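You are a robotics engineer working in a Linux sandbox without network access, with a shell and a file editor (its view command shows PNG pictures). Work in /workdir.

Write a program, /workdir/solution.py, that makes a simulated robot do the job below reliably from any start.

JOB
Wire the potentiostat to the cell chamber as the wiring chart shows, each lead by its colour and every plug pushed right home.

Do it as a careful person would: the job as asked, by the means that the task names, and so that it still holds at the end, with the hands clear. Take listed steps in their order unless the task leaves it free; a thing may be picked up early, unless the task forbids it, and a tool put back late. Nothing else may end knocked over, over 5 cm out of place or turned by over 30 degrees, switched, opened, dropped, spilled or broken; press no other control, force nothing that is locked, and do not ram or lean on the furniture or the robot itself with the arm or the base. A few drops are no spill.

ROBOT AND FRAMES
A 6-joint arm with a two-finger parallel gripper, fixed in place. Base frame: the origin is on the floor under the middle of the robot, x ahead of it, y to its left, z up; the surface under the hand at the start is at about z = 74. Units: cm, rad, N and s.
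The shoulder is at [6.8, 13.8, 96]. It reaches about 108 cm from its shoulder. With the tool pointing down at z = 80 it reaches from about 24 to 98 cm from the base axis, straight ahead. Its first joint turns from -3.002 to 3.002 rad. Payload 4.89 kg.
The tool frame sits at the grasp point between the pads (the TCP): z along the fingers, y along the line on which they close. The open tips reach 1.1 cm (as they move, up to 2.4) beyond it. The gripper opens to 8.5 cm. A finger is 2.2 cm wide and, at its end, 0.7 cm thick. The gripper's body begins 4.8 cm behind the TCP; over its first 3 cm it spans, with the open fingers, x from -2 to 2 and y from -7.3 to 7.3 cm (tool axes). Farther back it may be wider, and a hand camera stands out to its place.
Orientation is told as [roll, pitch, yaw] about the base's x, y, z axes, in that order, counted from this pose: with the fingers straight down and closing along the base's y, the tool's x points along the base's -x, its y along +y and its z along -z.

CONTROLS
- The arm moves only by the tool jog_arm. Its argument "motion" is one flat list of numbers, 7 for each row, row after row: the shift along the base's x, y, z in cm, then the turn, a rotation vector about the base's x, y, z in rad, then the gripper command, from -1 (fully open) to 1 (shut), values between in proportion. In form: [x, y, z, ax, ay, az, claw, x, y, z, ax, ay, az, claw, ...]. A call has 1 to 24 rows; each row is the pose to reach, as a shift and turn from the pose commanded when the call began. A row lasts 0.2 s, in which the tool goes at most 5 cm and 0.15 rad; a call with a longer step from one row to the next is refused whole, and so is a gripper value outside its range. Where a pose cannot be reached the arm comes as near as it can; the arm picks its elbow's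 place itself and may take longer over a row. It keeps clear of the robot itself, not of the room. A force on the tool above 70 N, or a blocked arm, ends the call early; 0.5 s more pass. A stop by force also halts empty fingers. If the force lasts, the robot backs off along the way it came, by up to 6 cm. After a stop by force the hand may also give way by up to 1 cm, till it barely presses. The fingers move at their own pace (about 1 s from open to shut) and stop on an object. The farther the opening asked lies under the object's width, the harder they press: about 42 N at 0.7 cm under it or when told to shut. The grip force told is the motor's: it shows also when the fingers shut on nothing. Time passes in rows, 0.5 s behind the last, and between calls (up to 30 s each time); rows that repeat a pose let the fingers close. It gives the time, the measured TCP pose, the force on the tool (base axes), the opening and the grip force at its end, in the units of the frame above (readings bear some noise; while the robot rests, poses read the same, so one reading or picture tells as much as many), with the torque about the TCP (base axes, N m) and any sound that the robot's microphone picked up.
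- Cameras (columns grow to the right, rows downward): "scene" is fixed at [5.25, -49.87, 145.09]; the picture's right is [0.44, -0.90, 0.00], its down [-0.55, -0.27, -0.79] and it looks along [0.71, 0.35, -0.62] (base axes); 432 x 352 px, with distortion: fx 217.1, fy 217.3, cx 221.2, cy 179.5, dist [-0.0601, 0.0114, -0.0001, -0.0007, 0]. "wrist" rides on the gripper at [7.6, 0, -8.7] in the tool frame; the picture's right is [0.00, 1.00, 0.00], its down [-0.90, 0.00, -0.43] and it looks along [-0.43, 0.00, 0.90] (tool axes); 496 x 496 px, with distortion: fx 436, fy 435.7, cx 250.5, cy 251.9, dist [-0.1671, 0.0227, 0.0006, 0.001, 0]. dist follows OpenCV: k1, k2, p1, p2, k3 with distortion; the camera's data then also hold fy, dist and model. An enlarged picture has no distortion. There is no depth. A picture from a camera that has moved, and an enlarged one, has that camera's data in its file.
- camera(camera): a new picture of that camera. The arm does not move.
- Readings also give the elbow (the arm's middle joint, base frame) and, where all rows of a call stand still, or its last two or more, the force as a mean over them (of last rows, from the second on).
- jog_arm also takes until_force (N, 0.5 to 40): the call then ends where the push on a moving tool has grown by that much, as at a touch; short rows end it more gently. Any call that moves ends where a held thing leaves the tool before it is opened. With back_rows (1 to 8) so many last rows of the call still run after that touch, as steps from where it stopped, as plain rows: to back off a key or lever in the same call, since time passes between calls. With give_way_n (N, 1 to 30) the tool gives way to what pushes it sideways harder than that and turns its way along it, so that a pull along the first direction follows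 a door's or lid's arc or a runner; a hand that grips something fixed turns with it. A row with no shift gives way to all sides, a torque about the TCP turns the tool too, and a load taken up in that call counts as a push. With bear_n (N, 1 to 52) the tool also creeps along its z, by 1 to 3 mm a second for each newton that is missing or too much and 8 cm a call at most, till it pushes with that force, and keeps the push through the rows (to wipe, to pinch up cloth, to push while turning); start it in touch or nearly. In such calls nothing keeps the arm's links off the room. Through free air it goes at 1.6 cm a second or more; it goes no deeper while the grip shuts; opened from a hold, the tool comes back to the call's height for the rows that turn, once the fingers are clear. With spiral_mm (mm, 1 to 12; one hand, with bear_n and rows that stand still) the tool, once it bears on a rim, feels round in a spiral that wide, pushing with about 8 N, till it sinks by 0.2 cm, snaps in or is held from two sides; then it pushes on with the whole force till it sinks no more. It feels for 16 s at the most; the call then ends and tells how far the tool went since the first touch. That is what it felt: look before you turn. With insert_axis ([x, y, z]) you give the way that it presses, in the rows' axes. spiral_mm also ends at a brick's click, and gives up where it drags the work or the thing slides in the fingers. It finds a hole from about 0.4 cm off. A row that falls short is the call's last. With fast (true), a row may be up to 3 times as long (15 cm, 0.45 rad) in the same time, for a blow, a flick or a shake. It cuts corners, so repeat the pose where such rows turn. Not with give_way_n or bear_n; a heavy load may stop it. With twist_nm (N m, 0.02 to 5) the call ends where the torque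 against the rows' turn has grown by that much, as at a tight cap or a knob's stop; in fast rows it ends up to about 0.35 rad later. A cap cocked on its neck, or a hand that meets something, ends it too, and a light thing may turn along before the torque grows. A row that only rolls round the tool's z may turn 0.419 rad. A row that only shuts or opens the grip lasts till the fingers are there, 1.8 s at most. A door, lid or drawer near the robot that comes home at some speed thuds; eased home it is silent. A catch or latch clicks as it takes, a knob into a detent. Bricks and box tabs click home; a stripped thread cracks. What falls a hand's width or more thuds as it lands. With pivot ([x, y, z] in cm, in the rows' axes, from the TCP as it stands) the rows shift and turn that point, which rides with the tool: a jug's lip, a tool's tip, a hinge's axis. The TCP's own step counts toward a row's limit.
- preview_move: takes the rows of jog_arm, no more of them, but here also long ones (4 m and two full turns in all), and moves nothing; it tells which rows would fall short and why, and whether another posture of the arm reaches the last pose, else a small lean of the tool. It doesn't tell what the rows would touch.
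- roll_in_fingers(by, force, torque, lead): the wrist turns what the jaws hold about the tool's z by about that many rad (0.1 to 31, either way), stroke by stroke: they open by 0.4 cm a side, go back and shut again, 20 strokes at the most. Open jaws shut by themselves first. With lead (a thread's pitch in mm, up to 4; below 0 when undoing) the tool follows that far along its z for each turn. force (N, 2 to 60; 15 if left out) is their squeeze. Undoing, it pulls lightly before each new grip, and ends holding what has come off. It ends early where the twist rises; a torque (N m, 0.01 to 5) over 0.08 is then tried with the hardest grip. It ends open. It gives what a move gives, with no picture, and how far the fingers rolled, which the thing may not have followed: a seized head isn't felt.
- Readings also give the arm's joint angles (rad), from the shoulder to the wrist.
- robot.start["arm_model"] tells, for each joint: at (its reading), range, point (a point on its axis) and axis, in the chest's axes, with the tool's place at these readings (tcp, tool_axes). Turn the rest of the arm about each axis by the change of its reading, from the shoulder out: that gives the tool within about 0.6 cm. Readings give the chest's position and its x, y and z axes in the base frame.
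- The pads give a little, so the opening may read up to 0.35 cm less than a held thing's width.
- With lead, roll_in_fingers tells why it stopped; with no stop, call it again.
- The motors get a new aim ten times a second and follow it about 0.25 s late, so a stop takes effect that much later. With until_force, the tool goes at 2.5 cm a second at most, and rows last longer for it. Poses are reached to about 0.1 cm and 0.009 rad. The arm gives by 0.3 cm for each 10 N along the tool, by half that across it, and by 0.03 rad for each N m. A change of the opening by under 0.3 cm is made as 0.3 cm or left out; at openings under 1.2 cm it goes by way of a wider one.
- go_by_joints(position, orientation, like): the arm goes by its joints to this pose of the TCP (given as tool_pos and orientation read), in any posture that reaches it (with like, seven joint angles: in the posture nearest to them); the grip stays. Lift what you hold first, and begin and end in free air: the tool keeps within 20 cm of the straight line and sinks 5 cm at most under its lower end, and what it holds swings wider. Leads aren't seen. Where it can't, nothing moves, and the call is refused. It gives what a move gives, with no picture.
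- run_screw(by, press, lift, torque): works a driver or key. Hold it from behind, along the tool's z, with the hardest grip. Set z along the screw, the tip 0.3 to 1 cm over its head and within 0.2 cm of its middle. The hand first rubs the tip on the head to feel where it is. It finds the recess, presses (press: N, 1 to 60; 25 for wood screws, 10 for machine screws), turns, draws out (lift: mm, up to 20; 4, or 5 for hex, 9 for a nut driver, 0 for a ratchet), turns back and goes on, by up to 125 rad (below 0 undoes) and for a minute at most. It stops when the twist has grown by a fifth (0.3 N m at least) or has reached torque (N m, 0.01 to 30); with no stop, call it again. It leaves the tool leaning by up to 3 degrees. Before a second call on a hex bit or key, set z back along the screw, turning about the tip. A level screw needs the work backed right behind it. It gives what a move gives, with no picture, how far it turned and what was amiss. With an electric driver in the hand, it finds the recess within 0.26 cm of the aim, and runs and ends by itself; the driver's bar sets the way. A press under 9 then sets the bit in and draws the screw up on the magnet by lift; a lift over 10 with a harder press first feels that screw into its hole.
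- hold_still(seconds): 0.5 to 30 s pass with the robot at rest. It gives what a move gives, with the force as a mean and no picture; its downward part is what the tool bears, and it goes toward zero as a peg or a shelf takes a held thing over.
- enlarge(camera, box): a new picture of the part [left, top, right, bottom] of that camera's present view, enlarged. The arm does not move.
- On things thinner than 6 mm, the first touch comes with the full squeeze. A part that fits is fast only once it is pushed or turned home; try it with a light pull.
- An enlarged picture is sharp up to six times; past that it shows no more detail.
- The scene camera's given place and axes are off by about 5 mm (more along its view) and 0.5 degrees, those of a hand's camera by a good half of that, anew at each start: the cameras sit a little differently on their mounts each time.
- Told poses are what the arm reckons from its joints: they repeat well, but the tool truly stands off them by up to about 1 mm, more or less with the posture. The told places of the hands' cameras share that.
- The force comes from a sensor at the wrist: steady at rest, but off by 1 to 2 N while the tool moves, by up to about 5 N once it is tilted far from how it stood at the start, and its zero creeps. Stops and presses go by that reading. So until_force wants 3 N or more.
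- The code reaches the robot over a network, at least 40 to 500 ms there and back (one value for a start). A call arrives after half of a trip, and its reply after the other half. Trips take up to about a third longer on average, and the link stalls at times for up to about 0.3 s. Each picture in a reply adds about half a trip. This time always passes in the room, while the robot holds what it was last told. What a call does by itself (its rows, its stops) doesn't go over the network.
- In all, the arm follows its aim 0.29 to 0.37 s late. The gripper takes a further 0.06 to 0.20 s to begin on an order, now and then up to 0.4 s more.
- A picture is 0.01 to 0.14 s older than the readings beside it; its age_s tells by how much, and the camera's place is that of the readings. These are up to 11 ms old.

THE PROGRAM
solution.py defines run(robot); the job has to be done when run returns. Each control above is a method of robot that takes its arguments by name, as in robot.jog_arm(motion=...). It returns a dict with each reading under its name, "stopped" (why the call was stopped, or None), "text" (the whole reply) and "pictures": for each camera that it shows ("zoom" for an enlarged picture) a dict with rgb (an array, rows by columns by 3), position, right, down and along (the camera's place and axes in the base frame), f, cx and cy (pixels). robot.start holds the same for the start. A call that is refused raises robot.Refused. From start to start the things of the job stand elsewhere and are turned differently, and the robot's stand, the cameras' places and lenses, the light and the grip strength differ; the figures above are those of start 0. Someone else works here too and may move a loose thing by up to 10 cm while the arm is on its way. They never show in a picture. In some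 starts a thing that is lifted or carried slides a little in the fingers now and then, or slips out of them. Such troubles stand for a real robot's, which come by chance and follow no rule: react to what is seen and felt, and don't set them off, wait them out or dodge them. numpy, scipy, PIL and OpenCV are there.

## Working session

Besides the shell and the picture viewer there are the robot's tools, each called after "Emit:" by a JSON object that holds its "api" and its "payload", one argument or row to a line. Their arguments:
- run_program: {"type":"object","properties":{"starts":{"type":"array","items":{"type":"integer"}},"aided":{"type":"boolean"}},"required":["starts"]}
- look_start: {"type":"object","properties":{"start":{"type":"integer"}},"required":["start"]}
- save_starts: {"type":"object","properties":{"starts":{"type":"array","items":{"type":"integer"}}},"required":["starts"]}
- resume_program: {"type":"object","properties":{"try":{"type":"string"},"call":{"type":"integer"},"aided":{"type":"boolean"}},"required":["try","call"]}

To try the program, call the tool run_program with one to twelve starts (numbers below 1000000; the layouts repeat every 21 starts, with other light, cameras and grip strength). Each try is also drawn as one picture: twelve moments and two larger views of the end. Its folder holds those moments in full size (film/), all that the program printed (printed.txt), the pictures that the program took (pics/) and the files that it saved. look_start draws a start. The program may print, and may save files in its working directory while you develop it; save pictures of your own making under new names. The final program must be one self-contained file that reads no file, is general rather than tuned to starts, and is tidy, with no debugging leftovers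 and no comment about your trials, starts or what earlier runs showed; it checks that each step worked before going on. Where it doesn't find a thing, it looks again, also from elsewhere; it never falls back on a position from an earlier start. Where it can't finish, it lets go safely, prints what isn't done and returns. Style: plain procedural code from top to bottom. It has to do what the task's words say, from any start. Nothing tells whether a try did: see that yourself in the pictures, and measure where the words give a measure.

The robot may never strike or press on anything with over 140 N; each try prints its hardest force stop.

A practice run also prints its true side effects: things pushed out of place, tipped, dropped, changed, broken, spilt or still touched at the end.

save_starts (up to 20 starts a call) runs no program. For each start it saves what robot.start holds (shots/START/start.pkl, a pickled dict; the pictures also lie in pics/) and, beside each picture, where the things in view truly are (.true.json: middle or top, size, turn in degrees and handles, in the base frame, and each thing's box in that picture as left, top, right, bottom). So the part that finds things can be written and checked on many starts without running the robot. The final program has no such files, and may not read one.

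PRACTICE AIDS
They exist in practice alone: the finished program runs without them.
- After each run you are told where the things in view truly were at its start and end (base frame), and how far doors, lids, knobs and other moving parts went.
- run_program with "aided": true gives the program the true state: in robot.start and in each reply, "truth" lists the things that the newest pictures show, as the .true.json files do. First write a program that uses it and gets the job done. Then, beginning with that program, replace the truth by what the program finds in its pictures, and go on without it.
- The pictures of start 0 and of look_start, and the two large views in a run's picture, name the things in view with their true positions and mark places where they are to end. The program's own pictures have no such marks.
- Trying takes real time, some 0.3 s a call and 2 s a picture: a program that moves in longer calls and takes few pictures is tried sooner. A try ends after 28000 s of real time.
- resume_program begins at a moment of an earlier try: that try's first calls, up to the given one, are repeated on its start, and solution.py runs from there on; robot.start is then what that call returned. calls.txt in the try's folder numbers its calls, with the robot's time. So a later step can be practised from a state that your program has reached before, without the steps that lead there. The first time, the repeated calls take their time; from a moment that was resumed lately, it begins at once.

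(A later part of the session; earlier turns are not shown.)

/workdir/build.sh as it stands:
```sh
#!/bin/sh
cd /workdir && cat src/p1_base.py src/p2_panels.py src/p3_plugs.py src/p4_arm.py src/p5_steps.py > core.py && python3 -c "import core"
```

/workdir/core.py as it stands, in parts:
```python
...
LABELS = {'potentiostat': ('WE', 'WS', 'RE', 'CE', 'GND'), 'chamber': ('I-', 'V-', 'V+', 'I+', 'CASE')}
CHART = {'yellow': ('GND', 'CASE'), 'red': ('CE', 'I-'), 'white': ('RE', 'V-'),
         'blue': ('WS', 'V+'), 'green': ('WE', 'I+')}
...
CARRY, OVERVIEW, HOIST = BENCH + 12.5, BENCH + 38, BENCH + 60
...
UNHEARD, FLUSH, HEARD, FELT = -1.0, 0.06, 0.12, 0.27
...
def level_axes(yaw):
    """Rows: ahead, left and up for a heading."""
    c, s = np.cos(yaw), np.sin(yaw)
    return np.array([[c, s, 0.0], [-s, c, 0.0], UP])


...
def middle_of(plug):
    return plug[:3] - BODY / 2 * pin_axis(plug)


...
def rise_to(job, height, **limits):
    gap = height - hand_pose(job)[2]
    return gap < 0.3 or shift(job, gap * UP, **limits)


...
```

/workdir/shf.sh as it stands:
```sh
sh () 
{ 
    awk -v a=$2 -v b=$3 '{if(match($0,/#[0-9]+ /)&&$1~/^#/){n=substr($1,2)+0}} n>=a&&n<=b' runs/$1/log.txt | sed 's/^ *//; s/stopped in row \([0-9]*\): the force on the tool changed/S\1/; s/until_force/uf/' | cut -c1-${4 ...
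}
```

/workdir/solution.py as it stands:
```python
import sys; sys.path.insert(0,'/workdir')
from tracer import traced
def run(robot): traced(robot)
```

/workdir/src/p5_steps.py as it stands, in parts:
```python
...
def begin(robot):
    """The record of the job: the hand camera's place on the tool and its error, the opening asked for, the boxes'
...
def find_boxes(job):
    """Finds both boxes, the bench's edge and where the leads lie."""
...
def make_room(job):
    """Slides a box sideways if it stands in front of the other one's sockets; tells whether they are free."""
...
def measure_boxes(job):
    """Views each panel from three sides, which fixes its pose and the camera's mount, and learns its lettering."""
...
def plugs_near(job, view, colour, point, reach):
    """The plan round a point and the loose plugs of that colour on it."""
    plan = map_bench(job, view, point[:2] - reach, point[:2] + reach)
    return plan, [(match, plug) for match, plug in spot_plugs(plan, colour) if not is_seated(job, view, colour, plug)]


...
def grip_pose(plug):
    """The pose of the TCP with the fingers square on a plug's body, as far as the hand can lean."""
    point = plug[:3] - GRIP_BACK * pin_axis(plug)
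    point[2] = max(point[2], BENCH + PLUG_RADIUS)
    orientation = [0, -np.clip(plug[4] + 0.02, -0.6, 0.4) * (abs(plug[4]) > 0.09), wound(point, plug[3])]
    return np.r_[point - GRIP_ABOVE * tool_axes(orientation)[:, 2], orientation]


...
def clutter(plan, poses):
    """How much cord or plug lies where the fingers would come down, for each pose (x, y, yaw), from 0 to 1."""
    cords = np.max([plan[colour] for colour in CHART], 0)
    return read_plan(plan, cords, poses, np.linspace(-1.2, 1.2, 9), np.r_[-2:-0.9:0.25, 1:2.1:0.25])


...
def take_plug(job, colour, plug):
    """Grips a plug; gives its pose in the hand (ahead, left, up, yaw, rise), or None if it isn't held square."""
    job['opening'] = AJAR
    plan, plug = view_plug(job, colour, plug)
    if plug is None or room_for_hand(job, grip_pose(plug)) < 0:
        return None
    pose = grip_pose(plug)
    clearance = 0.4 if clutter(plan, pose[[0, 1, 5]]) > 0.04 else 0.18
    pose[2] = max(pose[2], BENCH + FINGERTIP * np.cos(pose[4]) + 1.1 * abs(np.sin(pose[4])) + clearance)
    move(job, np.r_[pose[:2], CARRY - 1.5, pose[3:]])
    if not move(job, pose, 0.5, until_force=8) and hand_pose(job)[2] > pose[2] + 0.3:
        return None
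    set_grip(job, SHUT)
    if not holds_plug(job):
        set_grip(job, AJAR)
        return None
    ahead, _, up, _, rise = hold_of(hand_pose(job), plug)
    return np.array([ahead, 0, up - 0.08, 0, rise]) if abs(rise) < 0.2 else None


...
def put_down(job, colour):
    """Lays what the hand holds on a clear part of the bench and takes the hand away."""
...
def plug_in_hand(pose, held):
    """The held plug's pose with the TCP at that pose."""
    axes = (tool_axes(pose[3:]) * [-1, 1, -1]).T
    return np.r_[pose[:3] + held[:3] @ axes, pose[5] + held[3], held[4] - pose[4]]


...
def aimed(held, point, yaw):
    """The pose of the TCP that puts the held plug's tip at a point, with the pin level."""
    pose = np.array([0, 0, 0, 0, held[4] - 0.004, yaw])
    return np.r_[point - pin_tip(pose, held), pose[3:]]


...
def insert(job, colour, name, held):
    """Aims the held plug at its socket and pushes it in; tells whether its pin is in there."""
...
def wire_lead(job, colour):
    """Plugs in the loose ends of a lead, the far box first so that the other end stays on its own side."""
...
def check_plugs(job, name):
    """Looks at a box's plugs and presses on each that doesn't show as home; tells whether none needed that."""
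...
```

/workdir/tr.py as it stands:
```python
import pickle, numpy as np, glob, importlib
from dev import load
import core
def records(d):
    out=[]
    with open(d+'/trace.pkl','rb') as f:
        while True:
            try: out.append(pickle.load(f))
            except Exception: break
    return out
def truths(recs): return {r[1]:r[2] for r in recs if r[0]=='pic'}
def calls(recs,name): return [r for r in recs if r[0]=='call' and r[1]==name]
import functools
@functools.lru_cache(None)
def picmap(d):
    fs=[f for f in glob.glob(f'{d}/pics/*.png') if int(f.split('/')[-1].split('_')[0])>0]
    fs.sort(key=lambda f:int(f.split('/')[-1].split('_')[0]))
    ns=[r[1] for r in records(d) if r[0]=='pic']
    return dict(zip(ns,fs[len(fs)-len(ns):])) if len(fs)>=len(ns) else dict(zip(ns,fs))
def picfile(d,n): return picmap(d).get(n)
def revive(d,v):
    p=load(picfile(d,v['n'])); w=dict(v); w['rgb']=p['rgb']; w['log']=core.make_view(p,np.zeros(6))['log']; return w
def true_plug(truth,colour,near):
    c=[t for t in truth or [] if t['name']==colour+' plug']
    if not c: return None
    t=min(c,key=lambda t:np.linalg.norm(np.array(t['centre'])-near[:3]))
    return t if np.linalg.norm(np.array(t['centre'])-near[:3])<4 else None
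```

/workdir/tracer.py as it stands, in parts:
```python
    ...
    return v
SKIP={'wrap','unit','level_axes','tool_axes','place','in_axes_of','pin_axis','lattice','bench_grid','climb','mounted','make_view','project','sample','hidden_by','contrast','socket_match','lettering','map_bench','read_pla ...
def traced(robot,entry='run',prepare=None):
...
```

View /workdir/tmp/a.png

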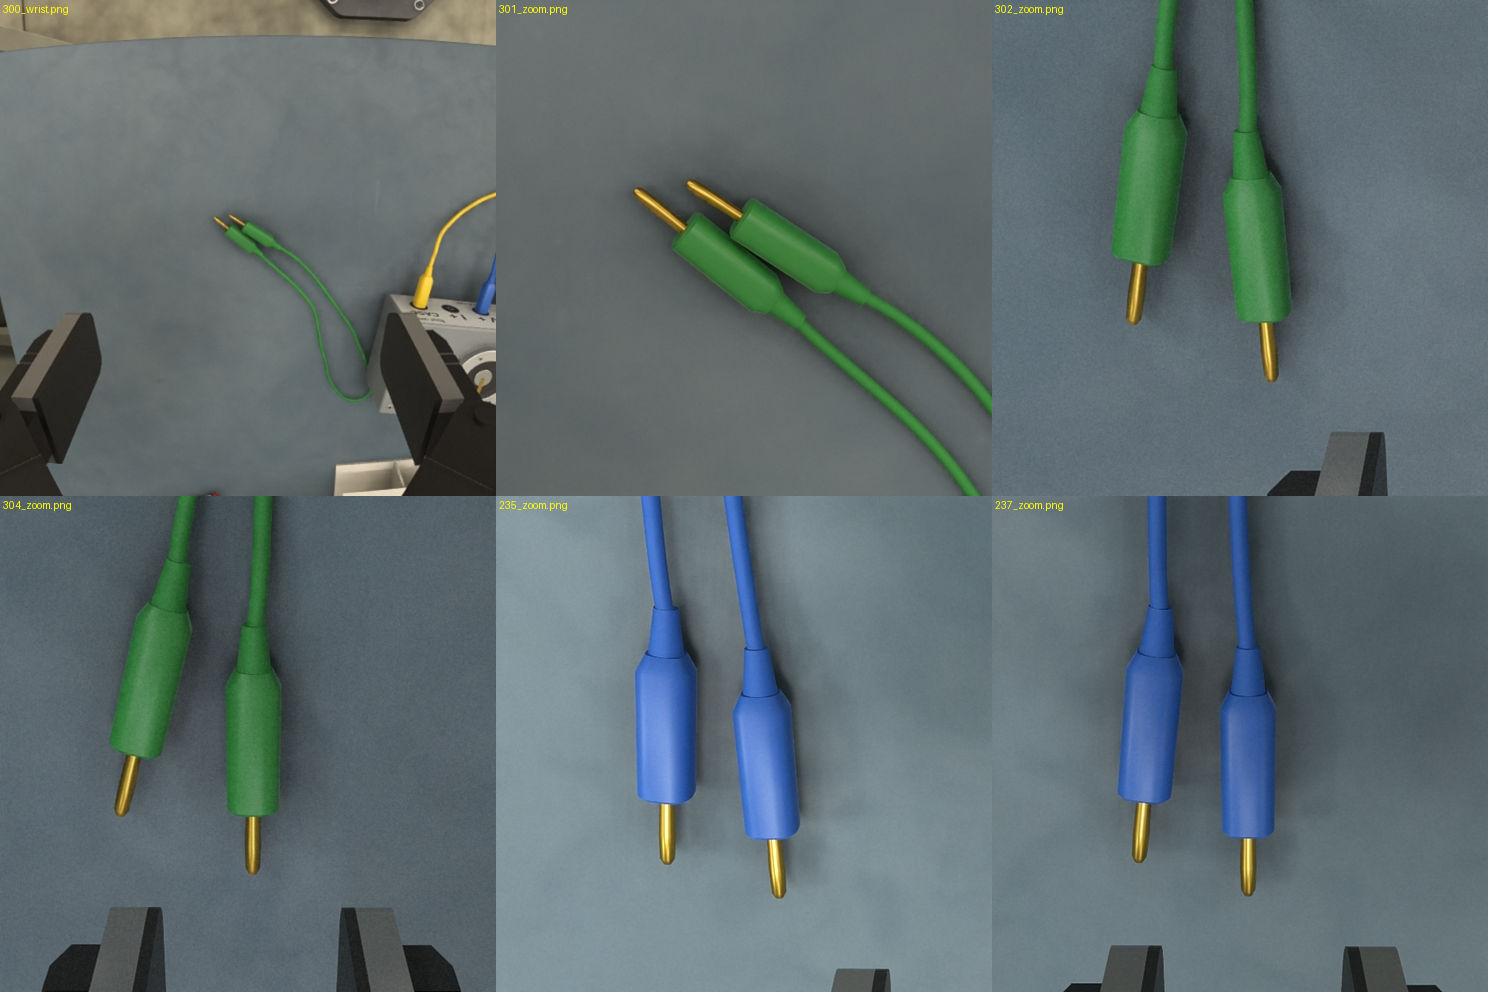

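```bash
cd /workdir && . ./shf.sh; sh 017_start44 346 380 150 | grep "^#\|< sight\|< seating\|> press\|follow" | grep -v "camera\|enlarge" | cut -c1-150; cat > tmp/tilts.py <<'EOF'
import sys; sys.path.insert(0,'/workdir')
import tr,core,numpy as np,re
from scipy.spatial.transform import Rotation
rows=[]
for d in sys.argv[1:]:
    recs=tr.records(d); T=tr.truths(recs); fits=tr.calls(recs,'fit_plug'); L=open(d+'/log.txt').read()
    snaps=[int(m) for m in re.findall(r'#(\d+) [^\n]*HEARD snap',L)]; ins=tr.calls(recs,'insert')
    for s in tr.calls(recs,'sight_pin'):
        if s[5] is None: continue
        F=[x for x in fits if s[2]<x[2]<=s[3]]; v=F[0][4][0][0]; end=[i for i in ins if i[2]<=s[2]<=i[3]][0][3]
        pose=np.r_[v['tcp'],Rotation.from_matrix(v['tool']*[-1,1,-1]).as_euler('xyz')]
        p=core.plug_in_hand(pose,s[5][0]); t=tr.true_plug(T[v['n']],s[4][1],p)
        ok=any(s[3]<n<=end for n in snaps); e=p[4]-np.radians(t['tilt']-90); rows.append((e,ok,s[5][0][4]))
        if not ok: print(d[-2:],s[3],s[4][1][:3],s[4][2][:3],'held',np.round(s[5][0],3),'rise err %+.3f'%e)
R=np.array(rows); print(len(R),'ok err mean %.3f std %.3f'%(R[R[:,1]>0,0].mean(),R[R[:,1]>0,0].std()),np.round(np.percentile(R[R[:,1]>0,0],[0,5,95,100]),3))
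EOF
python3 tmp/tilts.py runs/017* runs/014_start{25,37,40}
```

```text
#346 t765 13 {'uf': '6'} [53.37, 1.62, 79.09] [-0.002, -0.026, -0.305] F[0.7, -0.2, -0.3] w1.31
< sight_pin  = [[2.101, 0.013, -2.018, -0.002, -0.008], [58.789, 0.006, 77.0]]
#348 t768 3 {'uf': '9'} [54.72, 1.31, 78.98] [0.001, -0.014, -0.306] F[0.5, -0.1, -0.3] w1.31
#349 t768 1 {'uf': '9'} [54.63, 1.27, 78.98] [0.004, -0.002, -0.305] F[0.5, -0.4, -0.3] w1.31
#350 t773 24 {'uf': '9'} [56.24, 0.78, 78.94] [0.003, 0.007, -0.305] F[0.8, -0.2, -0.4] w1.28 STOP S21 by as much as was asked; the commanded pose now
#351 t774 1  [56.2, 0.83, 78.9] [0.0, -0.019, -0.303] F[0.8, 0.1, 1.7] w1.28
#352 t776 12 {'uf': '18'} [56.22, 0.83, 78.91] [-0.002, -0.017, -0.305] F[0.0, 0.1, 0.2] w1.28 STOP S8 by as much as was asked; the commanded pose now
#353 t778 1  [56.21, 0.81, 78.82] [0.003, -0.025, -0.306] F[0.8, -0.5, -0.3] w2.45
#354 t779 2  [56.22, 0.82, 86.49] [0.0, -0.024, -0.305] F[0.3, 0.0, 0.1] w2.45
#355 t780 2  [53.4, 5.35, 91.77] [-0.003, -0.304, -0.305] F[-0.3, 0.0, 0.4] w8.48
< follow_box [view#356, array(1330,), [59.877, 3.381, -0.305], 0.900] = [[59.889, 3.418, -0.305], 0.927]
< seating  = -0.000
< seating  = -0.100
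< seating  = -0.050
< seating  = -0.100
< seating  = 0.800
> press_again [[58.808, -0.016, 77.0], -0.305, 0.800, True]
#358 t783 3  [56.1, 0.79, 86.46] [0.0, 0.002, -0.305] F[0.5, -0.2, -0.8] w2.48
#359 t787 15 {'uf': '8'} [56.19, 0.8, 79.01] [0.005, -0.005, -0.305] F[0.2, -0.2, 0.6] w2.48
#360 t788 1  [56.19, 0.8, 79.01] [0.005, -0.005, -0.305] F[0.0, -0.2, 0.7] w1.28
#361 t789 1  [56.18, 0.82, 79.0] [-0.002, -0.009, -0.306] F[0.4, -0.2, 0.4] w1.28
#362 t792 14 {'uf': '18'} [56.61, 0.71, 79.01] [-0.004, 0.004, -0.305] F[4.1, -1.7, -0.7] w1.28 STOP S11 by as much as was asked; the commanded pose n
#363 t793 2  [56.09, 0.88, 79.0] [0.001, -0.007, -0.307] F[3.2, -2.5, -0.1] w1.24
#364 t794 1  [56.73, 0.67, 78.96] [-0.004, 0.014, -0.307] F[-16.7, 1.0, 4.0] w1.24
#365 t796 1  [56.74, 0.67, 78.97] [-0.007, 0.016, -0.307] F[0.4, -1.0, -0.4] w2.56
#366 t797 2  [57.23, 0.54, 86.49] [-0.004, -0.007, -0.299] F[0.3, -0.5, 0.2] w2.56
#367 t799 6  [56.4, 25.21, 91.72] [0.0, -0.298, 0.103] F[0.2, -1.0, 0.6] w8.51
< follow_box [view#368, array(1330,), [63.131, 25.968, 0.104], 0.900] = [[63.181, 25.981, 0.102], 0.974]
< seating  = -0.200
< seating  = -0.100
< seating  = -0.100
< seating  = -0.200
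< seating  = -0.100
#370 t801 5  [53.44, 5.37, 91.7] [0.003, -0.3, -0.303] F[0.2, -0.3, 0.9] w8.51
< follow_box [view#371, array(1330,), [59.889, 3.418, -0.305], 0.900] = [[59.839, 3.381, -0.305], 0.930]
< seating  = -0.000
< seating  = -0.000
< seating  = -0.050
< seating  = -0.050
< seating  = 0.250
> press_again [[58.758, -0.053, 77.0], -0.305, 0.250, True]
#373 t803 3  [56.55, 0.63, 86.44] [-0.005, -0.005, -0.309] F[1.1, -0.2, -0.6] w2.48
#374 t807 15 {'uf': '8'} [56.72, 0.61, 79.07] [0.002, -0.002, -0.309] F[0.6, -0.3, -0.2] w2.48
#375 t808 1  [56.72, 0.63, 79.06] [0.002, -0.002, -0.307] F[0.8, 0.6, 0.0] w1.24
#376 t809 1  [56.72, 0.63, 79.06] [0.002, -0.002, -0.307] F[0.7, 0.8, -0.1] w1.24
#377 t812 8 {'uf': '18'} [56.86, 0.57, 79.07] [0.002, 0.004, -0.305] F[-12.4, 3.9, 6.9] w1.24 HEARD snap
#378 t813 1  [56.85, 0.58, 79.07] [0.002, 0.005, -0.305] F[0.9, -0.7, 0.2] w2.56
#379 t814 2  [57.33, 0.39, 86.41] [0.0, -0.008, -0.305] F[0.8, -1.0, -0.3] w2.56
#380 t816 6  [56.5, 25.27, 91.74] [-0.002, -0.297, 0.103] F[1.1, -0.7, -0.6] w8.48
44 347 gre cha held [ 2.101e+00  1.300e-02 -2.018e+00 -2.000e-03 -8.000e-03] rise err -0.017
49 307 gre cha held [ 1.975 -0.075 -2.068  0.    -0.006] rise err -0.013
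51 47 yel cha held [ 2.058 -0.015 -2.098 -0.    -0.011] rise err -0.023
55 47 yel cha held [ 2.045  0.109 -1.913  0.    -0.018] rise err -0.016
57 46 yel cha held [ 2.19   0.082 -2.102 -0.005 -0.019] rise err -0.031
57 174 whi pot held [ 2.241  0.052 -1.963 -0.005  0.014] rise err +0.035
25 48 yel cha held [ 2.07  -0.037 -2.105  0.     0.034] rise err -0.042
25 117 red cha held [ 1.959 -0.075 -2.164  0.    -0.009] rise err -0.036
25 186 whi pot held [ 2.051 -0.075 -1.995 -0.     0.022] rise err +0.031
25 255 blu cha held [ 2.069 -0.06  -1.906  0.     0.109] rise err -0.068
150 ok err mean 0.005 std 0.010 [-0.021 -0.012  0.02   0.03 ]
```

```bash
cd /workdir && python3 - <<'EOF'
def swap(s,name,new):
    i=s.index('def '+name+'('); j=s.find('\n\n\n',i)
    return s[:i]+new.strip('\n')+(s[j:] if j>0 else '\n')
s=open('src/p5_steps.py').read()
s=s.replace("np.array([0, 0, 0, 0, held[4] - 0.004, yaw])","np.array([0, 0, 0, 0, held[4], yaw])")
s=s.replace("np.r_[-2:-0.9:0.25, 1:2.1:0.25])","np.r_[-2:-1.2:0.25, 1.25:2.1:0.25])")
s=s.replace("""    clearance = 0.4 if clutter(plan, pose[[0, 1, 5]]) > 0.04 else 0.18
""","""    asides = np.outer([0, -0.45, 0.45], level_axes(pose[5])[1])
    pose[:3] += asides[np.argmin(clutter(plan, pose[[0, 1, 5]] + asides) + [0, 0.08, 0.08])]
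    clearance = 0.4 if clutter(plan, pose[[0, 1, 5]]) > 0.04 else 0.18
""")
s=swap(s,'run','''
def wire_up(job):
    """Does the job, going over it again while something is amiss; gives what is still not done."""
    if not (find_boxes(job) and make_room(job) and measure_boxes(job)):
        return ['no lead is plugged in, as the two panels were not found with room before them']
    for _ in range(3):
        for colour in CHART:
            wire_lead(job, colour)
        undone = [f'not every plug at the {name} was seen to be right home' for name in LABELS
                  if not check_plugs(job, name)]
        undone += [f'the {colour} lead is not in the {name}' for colour in CHART for name in LABELS
                   if (colour, name) not in job['seated']]
        if not undone:
            break
    return undone


def run(robot):
    job = begin(robot)
    try:
        undone = wire_up(job)
    except robot.Refused as refusal:
        undone = [f'only {len(job["seated"])} of the ten plugs are in, as a call was refused: {refusal}']
        put_down(job, next(iter(CHART)))
    rise_to(job, OVERVIEW)
    print('Not done: ' + '; '.join(undone) if undone else 'Done: all ten plugs are home.')
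''')
open('src/p5_steps.py','w').write(s)
t=open('tracer.py').read().replace("'upright'}","'upright','wire_up','crowding'}"); open('tracer.py','w').write(t)
EOF
./build.sh; awk 'length>120{print FILENAME": "FNR": "length}' core.py; sed -n '/^def begin/,/^def check_box/p;/^def grip_pose/,/^def lay_out/p' core.py; cat > tmp/evside.py <<'EOF'
import sys; sys.path.insert(0,'/workdir')
import numpy as np,tr,core,glob
for d in sorted(glob.glob('runs/017*')):
    recs=tr.records(d); o=''
    for c in tr.calls(recs,'view_plug'):
        if c[5][1] is None: continue
        v=tr.revive(d,[x for x in tr.calls(recs,'locate_plug') if c[2]<x[2]<=c[3]][-1][4][0][-1]); plug=c[5][1]
        plan,_=core.plugs_near(c[4][0],v,c[4][1],core.middle_of(plug),6); pose=core.grip_pose(plug)
        cl=core.clutter(plan,pose[[0,1,5]]+np.outer([0,-.45,.45],core.level_axes(pose[5])[1]))
        if cl.max()>0.04: o+=f' {c[3]}{c[4][1][:3]}{np.round(cl,2)}'
    print(d[-2:],o)
EOF
python3 tmp/evside.py
```

```text
def begin(robot):
    """The record of the job: the hand camera's place on the tool and its error, the opening asked for, the boxes'
    poses and lettering, the bench's edge, where each lead was last seen, and for each plug in a socket how far it
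    may seem to stand out before it is pressed again."""
    view = mounted(robot.start['pictures']['wrist'], np.zeros(6))
    tool = tool_axes(robot.start['orientation'])
    lens = {key: view[key] for key in ('f', 'fy', 'cx', 'cy', 'dist') if key in view}
    lens.update(at=(view['at'] - robot.start['tool_pos']) @ tool, axes=view['axes'] @ tool, size=len(view['rgb']))
    return {'robot': robot, 'now': robot.start, 'lens': lens, 'mount': np.zeros(6), 'opening': WIDE,
            'boxes': {}, 'faces': {}, 'edge': 0.0, 'seen': {}, 'seated': {}, 'snapped': False}


def overview(job, x, pitch):
    """Views from high up along the whole bench."""
    rise_to(job, CARRY)
    views = []
    for y in (-20, 4, 28, 52)[::1 if hand_pose(job)[1] < 16 else -1]:
        move(job, [x, y, OVERVIEW, 0, pitch, 0])
        views.append(look(job))
    return views


def find_boxes(job):
    """Finds both boxes, the bench's edge and where the leads lie."""
    views = []
    for x, pitch in ((32, -0.15), (36, -0.45), (48, -0.1)):
        views += overview(job, x, pitch)
        found = {name: find_panel(views, name, (38, -35), (88, 60)) for name in LABELS}
        if all(matches.sum() > 1.6 for _, matches in found.values()):
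            break
    else:
        return False
    job['boxes'] = {name: pose for name, (pose, _) in found.items()}
    job['edge'] = find_bench_edge(views, min(pose[0] for pose in job['boxes'].values()))
    spotted = {colour: [] for colour in CHART}
    for view in views:
        plan = map_bench(job, view, (job['edge'] - 2, view['at'][1] - 30), (88, view['at'][1] + 30))
        for colour in CHART:
            spotted[colour] += spot_plugs(plan, colour)
    for colour, entries in spotted.items():
        if entries:
            job['seen'][colour] = middle_of(max(entries, key=lambda entry: entry[0])[1])
    return True


def check_box(job, name):
def grip_pose(plug):
    """The pose of the TCP with the fingers square on a plug's body, as far as the hand can lean."""
    point = plug[:3] - GRIP_BACK * pin_axis(plug)
    point[2] = max(point[2], BENCH + PLUG_RADIUS)
    orientation = [0, -np.clip(plug[4] + 0.02, -0.6, 0.4) * (abs(plug[4]) > 0.09), wound(point, plug[3])]
    return np.r_[point - GRIP_ABOVE * tool_axes(orientation)[:, 2], orientation]


def room_for_hand(job, pose):
    """How far the hand, down at that pose, stays from the robot, the boxes and the seated plugs; below 0 it can't."""
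    room = np.hypot(*pose[:2]) - NEAREST
    for name, box in job['boxes'].items():
        depth, width, _ = BOX_SIZE[name]
        blocks = [((depth / 2, 0), (depth / 2, width / 2), (2.0, 5.5, 5.0))]
        blocks += [((-PLUG_END / 2, SOCKETS[socket_of(colour, name), 1]), (PLUG_END / 2, PLUG_RADIUS), (1.1, 2.3, 0))
                   for colour, where in job['seated'] if where == name]
        for middle, half, (along, across, above) in blocks:
            section = lattice(np.linspace(-along, along, 5), np.linspace(-across, across, 11), [0, -above])
            hand = pose[:3] + section @ tool_axes(pose[3:]).T
            room = min(room, (np.abs(in_axes_of(box, hand)[:, :2] - middle) - half).max(-1).min())
    return room


def clutter(plan, poses):
    """How much cord or plug lies where the fingers would come down, for each pose (x, y, yaw), from 0 to 1."""
    cords = np.max([plan[colour] for colour in CHART], 0)
    return read_plan(plan, cords, poses, np.linspace(-1.2, 1.2, 9), np.r_[-2:-1.2:0.25, 1.25:2.1:0.25])


def best_plug(job, found, failed):
    """The plug that is easiest to take, of those that the hand has room for and has not failed on, or None."""
    choices = []
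    for plug, plan in found:
        pose = grip_pose(plug)
        if room_for_hand(job, pose) > 0 and all(np.linalg.norm(plug[:3] - other[:3]) > 1 for other in failed):
            choices.append((8 * clutter(plan, pose[[0, 1, 5]]) + 3 * abs(wrap(pose[5] - plug[3])), plug))
    return min(choices, key=lambda choice: choice[0])[1] if choices else None


def view_plug(job, colour, plug):
    """Views a plug from two places close above it; gives the plan round it and its true pose, or None if it's gone."""
    for _ in range(3):
        hover, views = grip_pose(plug) * [1, 1, 0, 0, 0, 1] + [0, 0, CARRY, 0, 0, 0], []
        for aside in (5, 0):
            move(job, hover + [*(aside * level_axes(hover[5])[1] + aside / 5 * UP), 0, 0, 0])
            views.append(look_closely(job, middle_of(plug), 5.5))
        plan, spotted = plugs_near(job, views[-1], colour, middle_of(plug), 6)
        spotted.sort(key=lambda entry: np.linalg.norm(middle_of(entry[1]) - middle_of(plug)))
        fits = ((match, *locate_plug(views, guess)) for match, guess in spotted if match > 0.6)
        before, plug = plug, next((fit for match, fit, outline in fits if outline > max(0.45, 1.25 - match)), None)
        if plug is None or (np.linalg.norm(plug[:2] - before[:2]) < 1.5 and abs(wrap(plug[3] - before[3])) < 0.3):
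            break
    if plug is not None and plug[2] < BENCH + PLUG_RADIUS + 0.25 and abs(plug[4]) < 0.06:
        plug, _ = fit_plug(views, np.r_[plug[:2], BENCH + PLUG_RADIUS, plug[3], 0], 0.03)
    return plan, plug


def take_plug(job, colour, plug):
    """Grips a plug; gives its pose in the hand (ahead, left, up, yaw, rise), or None if it isn't held square."""
    job['opening'] = AJAR
    plan, plug = view_plug(job, colour, plug)
    if plug is None or room_for_hand(job, grip_pose(plug)) < 0:
        return None
    pose = grip_pose(plug)
    asides = np.outer([0, -0.45, 0.45], level_axes(pose[5])[1])
    pose[:3] += asides[np.argmin(clutter(plan, pose[[0, 1, 5]] + asides) + [0, 0.08, 0.08])]
    clearance = 0.4 if clutter(plan, pose[[0, 1, 5]]) > 0.04 else 0.18
    pose[2] = max(pose[2], BENCH + FINGERTIP * np.cos(pose[4]) + 1.1 * abs(np.sin(pose[4])) + clearance)
    move(job, np.r_[pose[:2], CARRY - 1.5, pose[3:]])
    if not move(job, pose, 0.5, until_force=8) and hand_pose(job)[2] > pose[2] + 0.3:
        return None
    set_grip(job, SHUT)
    if not holds_plug(job):
        set_grip(job, AJAR)
        return None
    ahead, _, up, _, rise = hold_of(hand_pose(job), plug)
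    return np.array([ahead, 0, up - 0.08, 0, rise]) if abs(rise) < 0.2 else None


# ---------------------------------------------------------------- bringing a plug to its socket

def carry(job, way, stride, **limits):
    """Goes through the poses; tells whether nothing held the lead back and the plug is still in the hand."""
    return all(move(job, pose, stride, **limits) and holds_plug(job) for pose in way)


def upright(points, yaw):
    """Poses of the TCP at these points with the fingers straight down."""
    return [np.r_[point, 0, 0, yaw] for point in points]


def vantage(job, colour, name):
    """The pose from which the camera sees the lettering round a socket."""
    return facing(job, socket_place(job, colour, name), 25, job['boxes'][name][2], -0.7, 0.14)


def within_hoist(x, y):
    """The point nearest to (x, y) over which the arm reaches the hoisting height."""
    offset = np.array([x - 6, y])
    return np.r_[offset * min(1, FARTHEST / np.linalg.norm(offset)) + [6, 0], HOIST]


def hoist(job):
    """Draws the whole lead out toward the robot and up, till it hangs clear of the boxes and the other leads."""
    here = hand_pose(job)
    x = min(max(here[0] - 12, job['edge'] + 7, NEAREST + 2), front_of_boxes(job) - 8)
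    span = np.sqrt(max(FARTHEST ** 2 - (x - 6) ** 2, 400))
    top = within_hoist(x, np.clip(here[1], -span, span))
    if carry(job, [here + [*2 * UP, 0, 0, 0]] + upright([[x, here[1], CARRY + 4], top], here[5]), 2, until_force=8):
        return True
    # A cord that is caught under a box comes free under a firmer pull from right above, which eases that side up.
    # The hand leans out for it, both to reach there and to take the pull along the plug.
    sides = [place(pose, [7, side, 0]) for pose in job['boxes'].values() for side in (-11, 11)]
    side = min(sides, key=lambda side: np.hypot(side[1] - here[1], max(side[0] - here[0] - 30, 0)))
    way = [np.r_[side[:2], z, 0, -0.9, arm_turn(side)] for z in (max(hand_pose(job)[2], BENCH + 22), HOIST + 1)]
    return holds_plug(job) and carry(job, way + upright([top], arm_turn(top)), 2, until_force=22)


def clear_spot(job, colour, wish):
    """A spot near the wished one that is clear of other leads, the boxes, the bench's edge and the robot."""
    front = front_of_boxes(job)
    plan = map_bench(job, look(job), (job['edge'], wish[1] - 22), (front, wish[1] + 22), 0.2)
    cords = ndimage.gaussian_filter(np.max([plan[other] for other in CHART if other != colour], 0), 3 / plan['step'])
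    x, y, _ = np.moveaxis(plan['grid'], -1, 0)
    cost = (40 * cords + ~plan['seen'] + np.hypot(x - wish[0], y - wish[1]) / 8 + np.maximum(x + 10 - front, 0) / 3
            + np.maximum(job['edge'] + 8 - x, 0) + np.maximum(NEAREST + 5 - np.hypot(x, y), 0))
    job['seen'][colour] = plan['grid'].reshape(-1, 3)[np.argmin(cost)]
    return job['seen'][colour][:2]


def lay_out(job, colour, name):
42  87red[0.01 0.   0.05] 334gre[0.1  0.05 0.12]
43 
44  87red[0.02 0.   0.05] 263gre[0.1  0.27 0.  ] 274gre[0.04 0.   0.25] 336gre[0.09 0.06 0.08]
45  201blu[0.23 0.37 0.02] 214blu[0.19 0.   0.39]
48 
49  177whi[0.01 0.   0.04]
51 
53 
54 
55 
56 
57 
```

```bash
cd /workdir && ./build.sh && cp core.py solution.py && wc solution.py && ls && cat verify.py
```

```text
 1101  7234 54550 solution.py
__pycache__
aim.py
build.sh
core.py
dev.py
devsol.py
ins.py
insd.py
land.py
lib0.py
mont.py
pics
runs
shf.sh
shots
solution.py
src
start0
summ.py
tmp
tr.py
tracer.py
v1.py
verify.py
import sys,numpy as np,tr,core
for d in sys.argv[1:]:
    T=tr.truths(tr.records(d)); ns=sorted(T)[-4:]; out=[]
    for name,key in(('potentiostat','potentiostat'),('chamber','cell chamber')):
        B=[x for n in sorted(T) for x in T[n] or [] if x['name']==key][-1]
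        yaw=np.radians((B['yaw']+90+90)%180-90); depth=core.BOX_SIZE[name][0]
        pose=np.r_[np.array(B['centre'][:2])-depth/2*core.level_axes(yaw)[0,:2],yaw]
        for c in core.CHART:
            P=[core.in_axes_of(pose,x['centre'])-core.SOCKETS[core.socket_of(c,name)] for n in ns for x in T[n] or [] if x['name']==c+' plug']
            e=min(P,key=np.linalg.norm); out.append('%+.1f'%(e[0]+0.8)+('' if np.abs(e[1:]).max()<0.25 else '!%s'%np.round(e,1)))
    print(d,' '.join(out))
```

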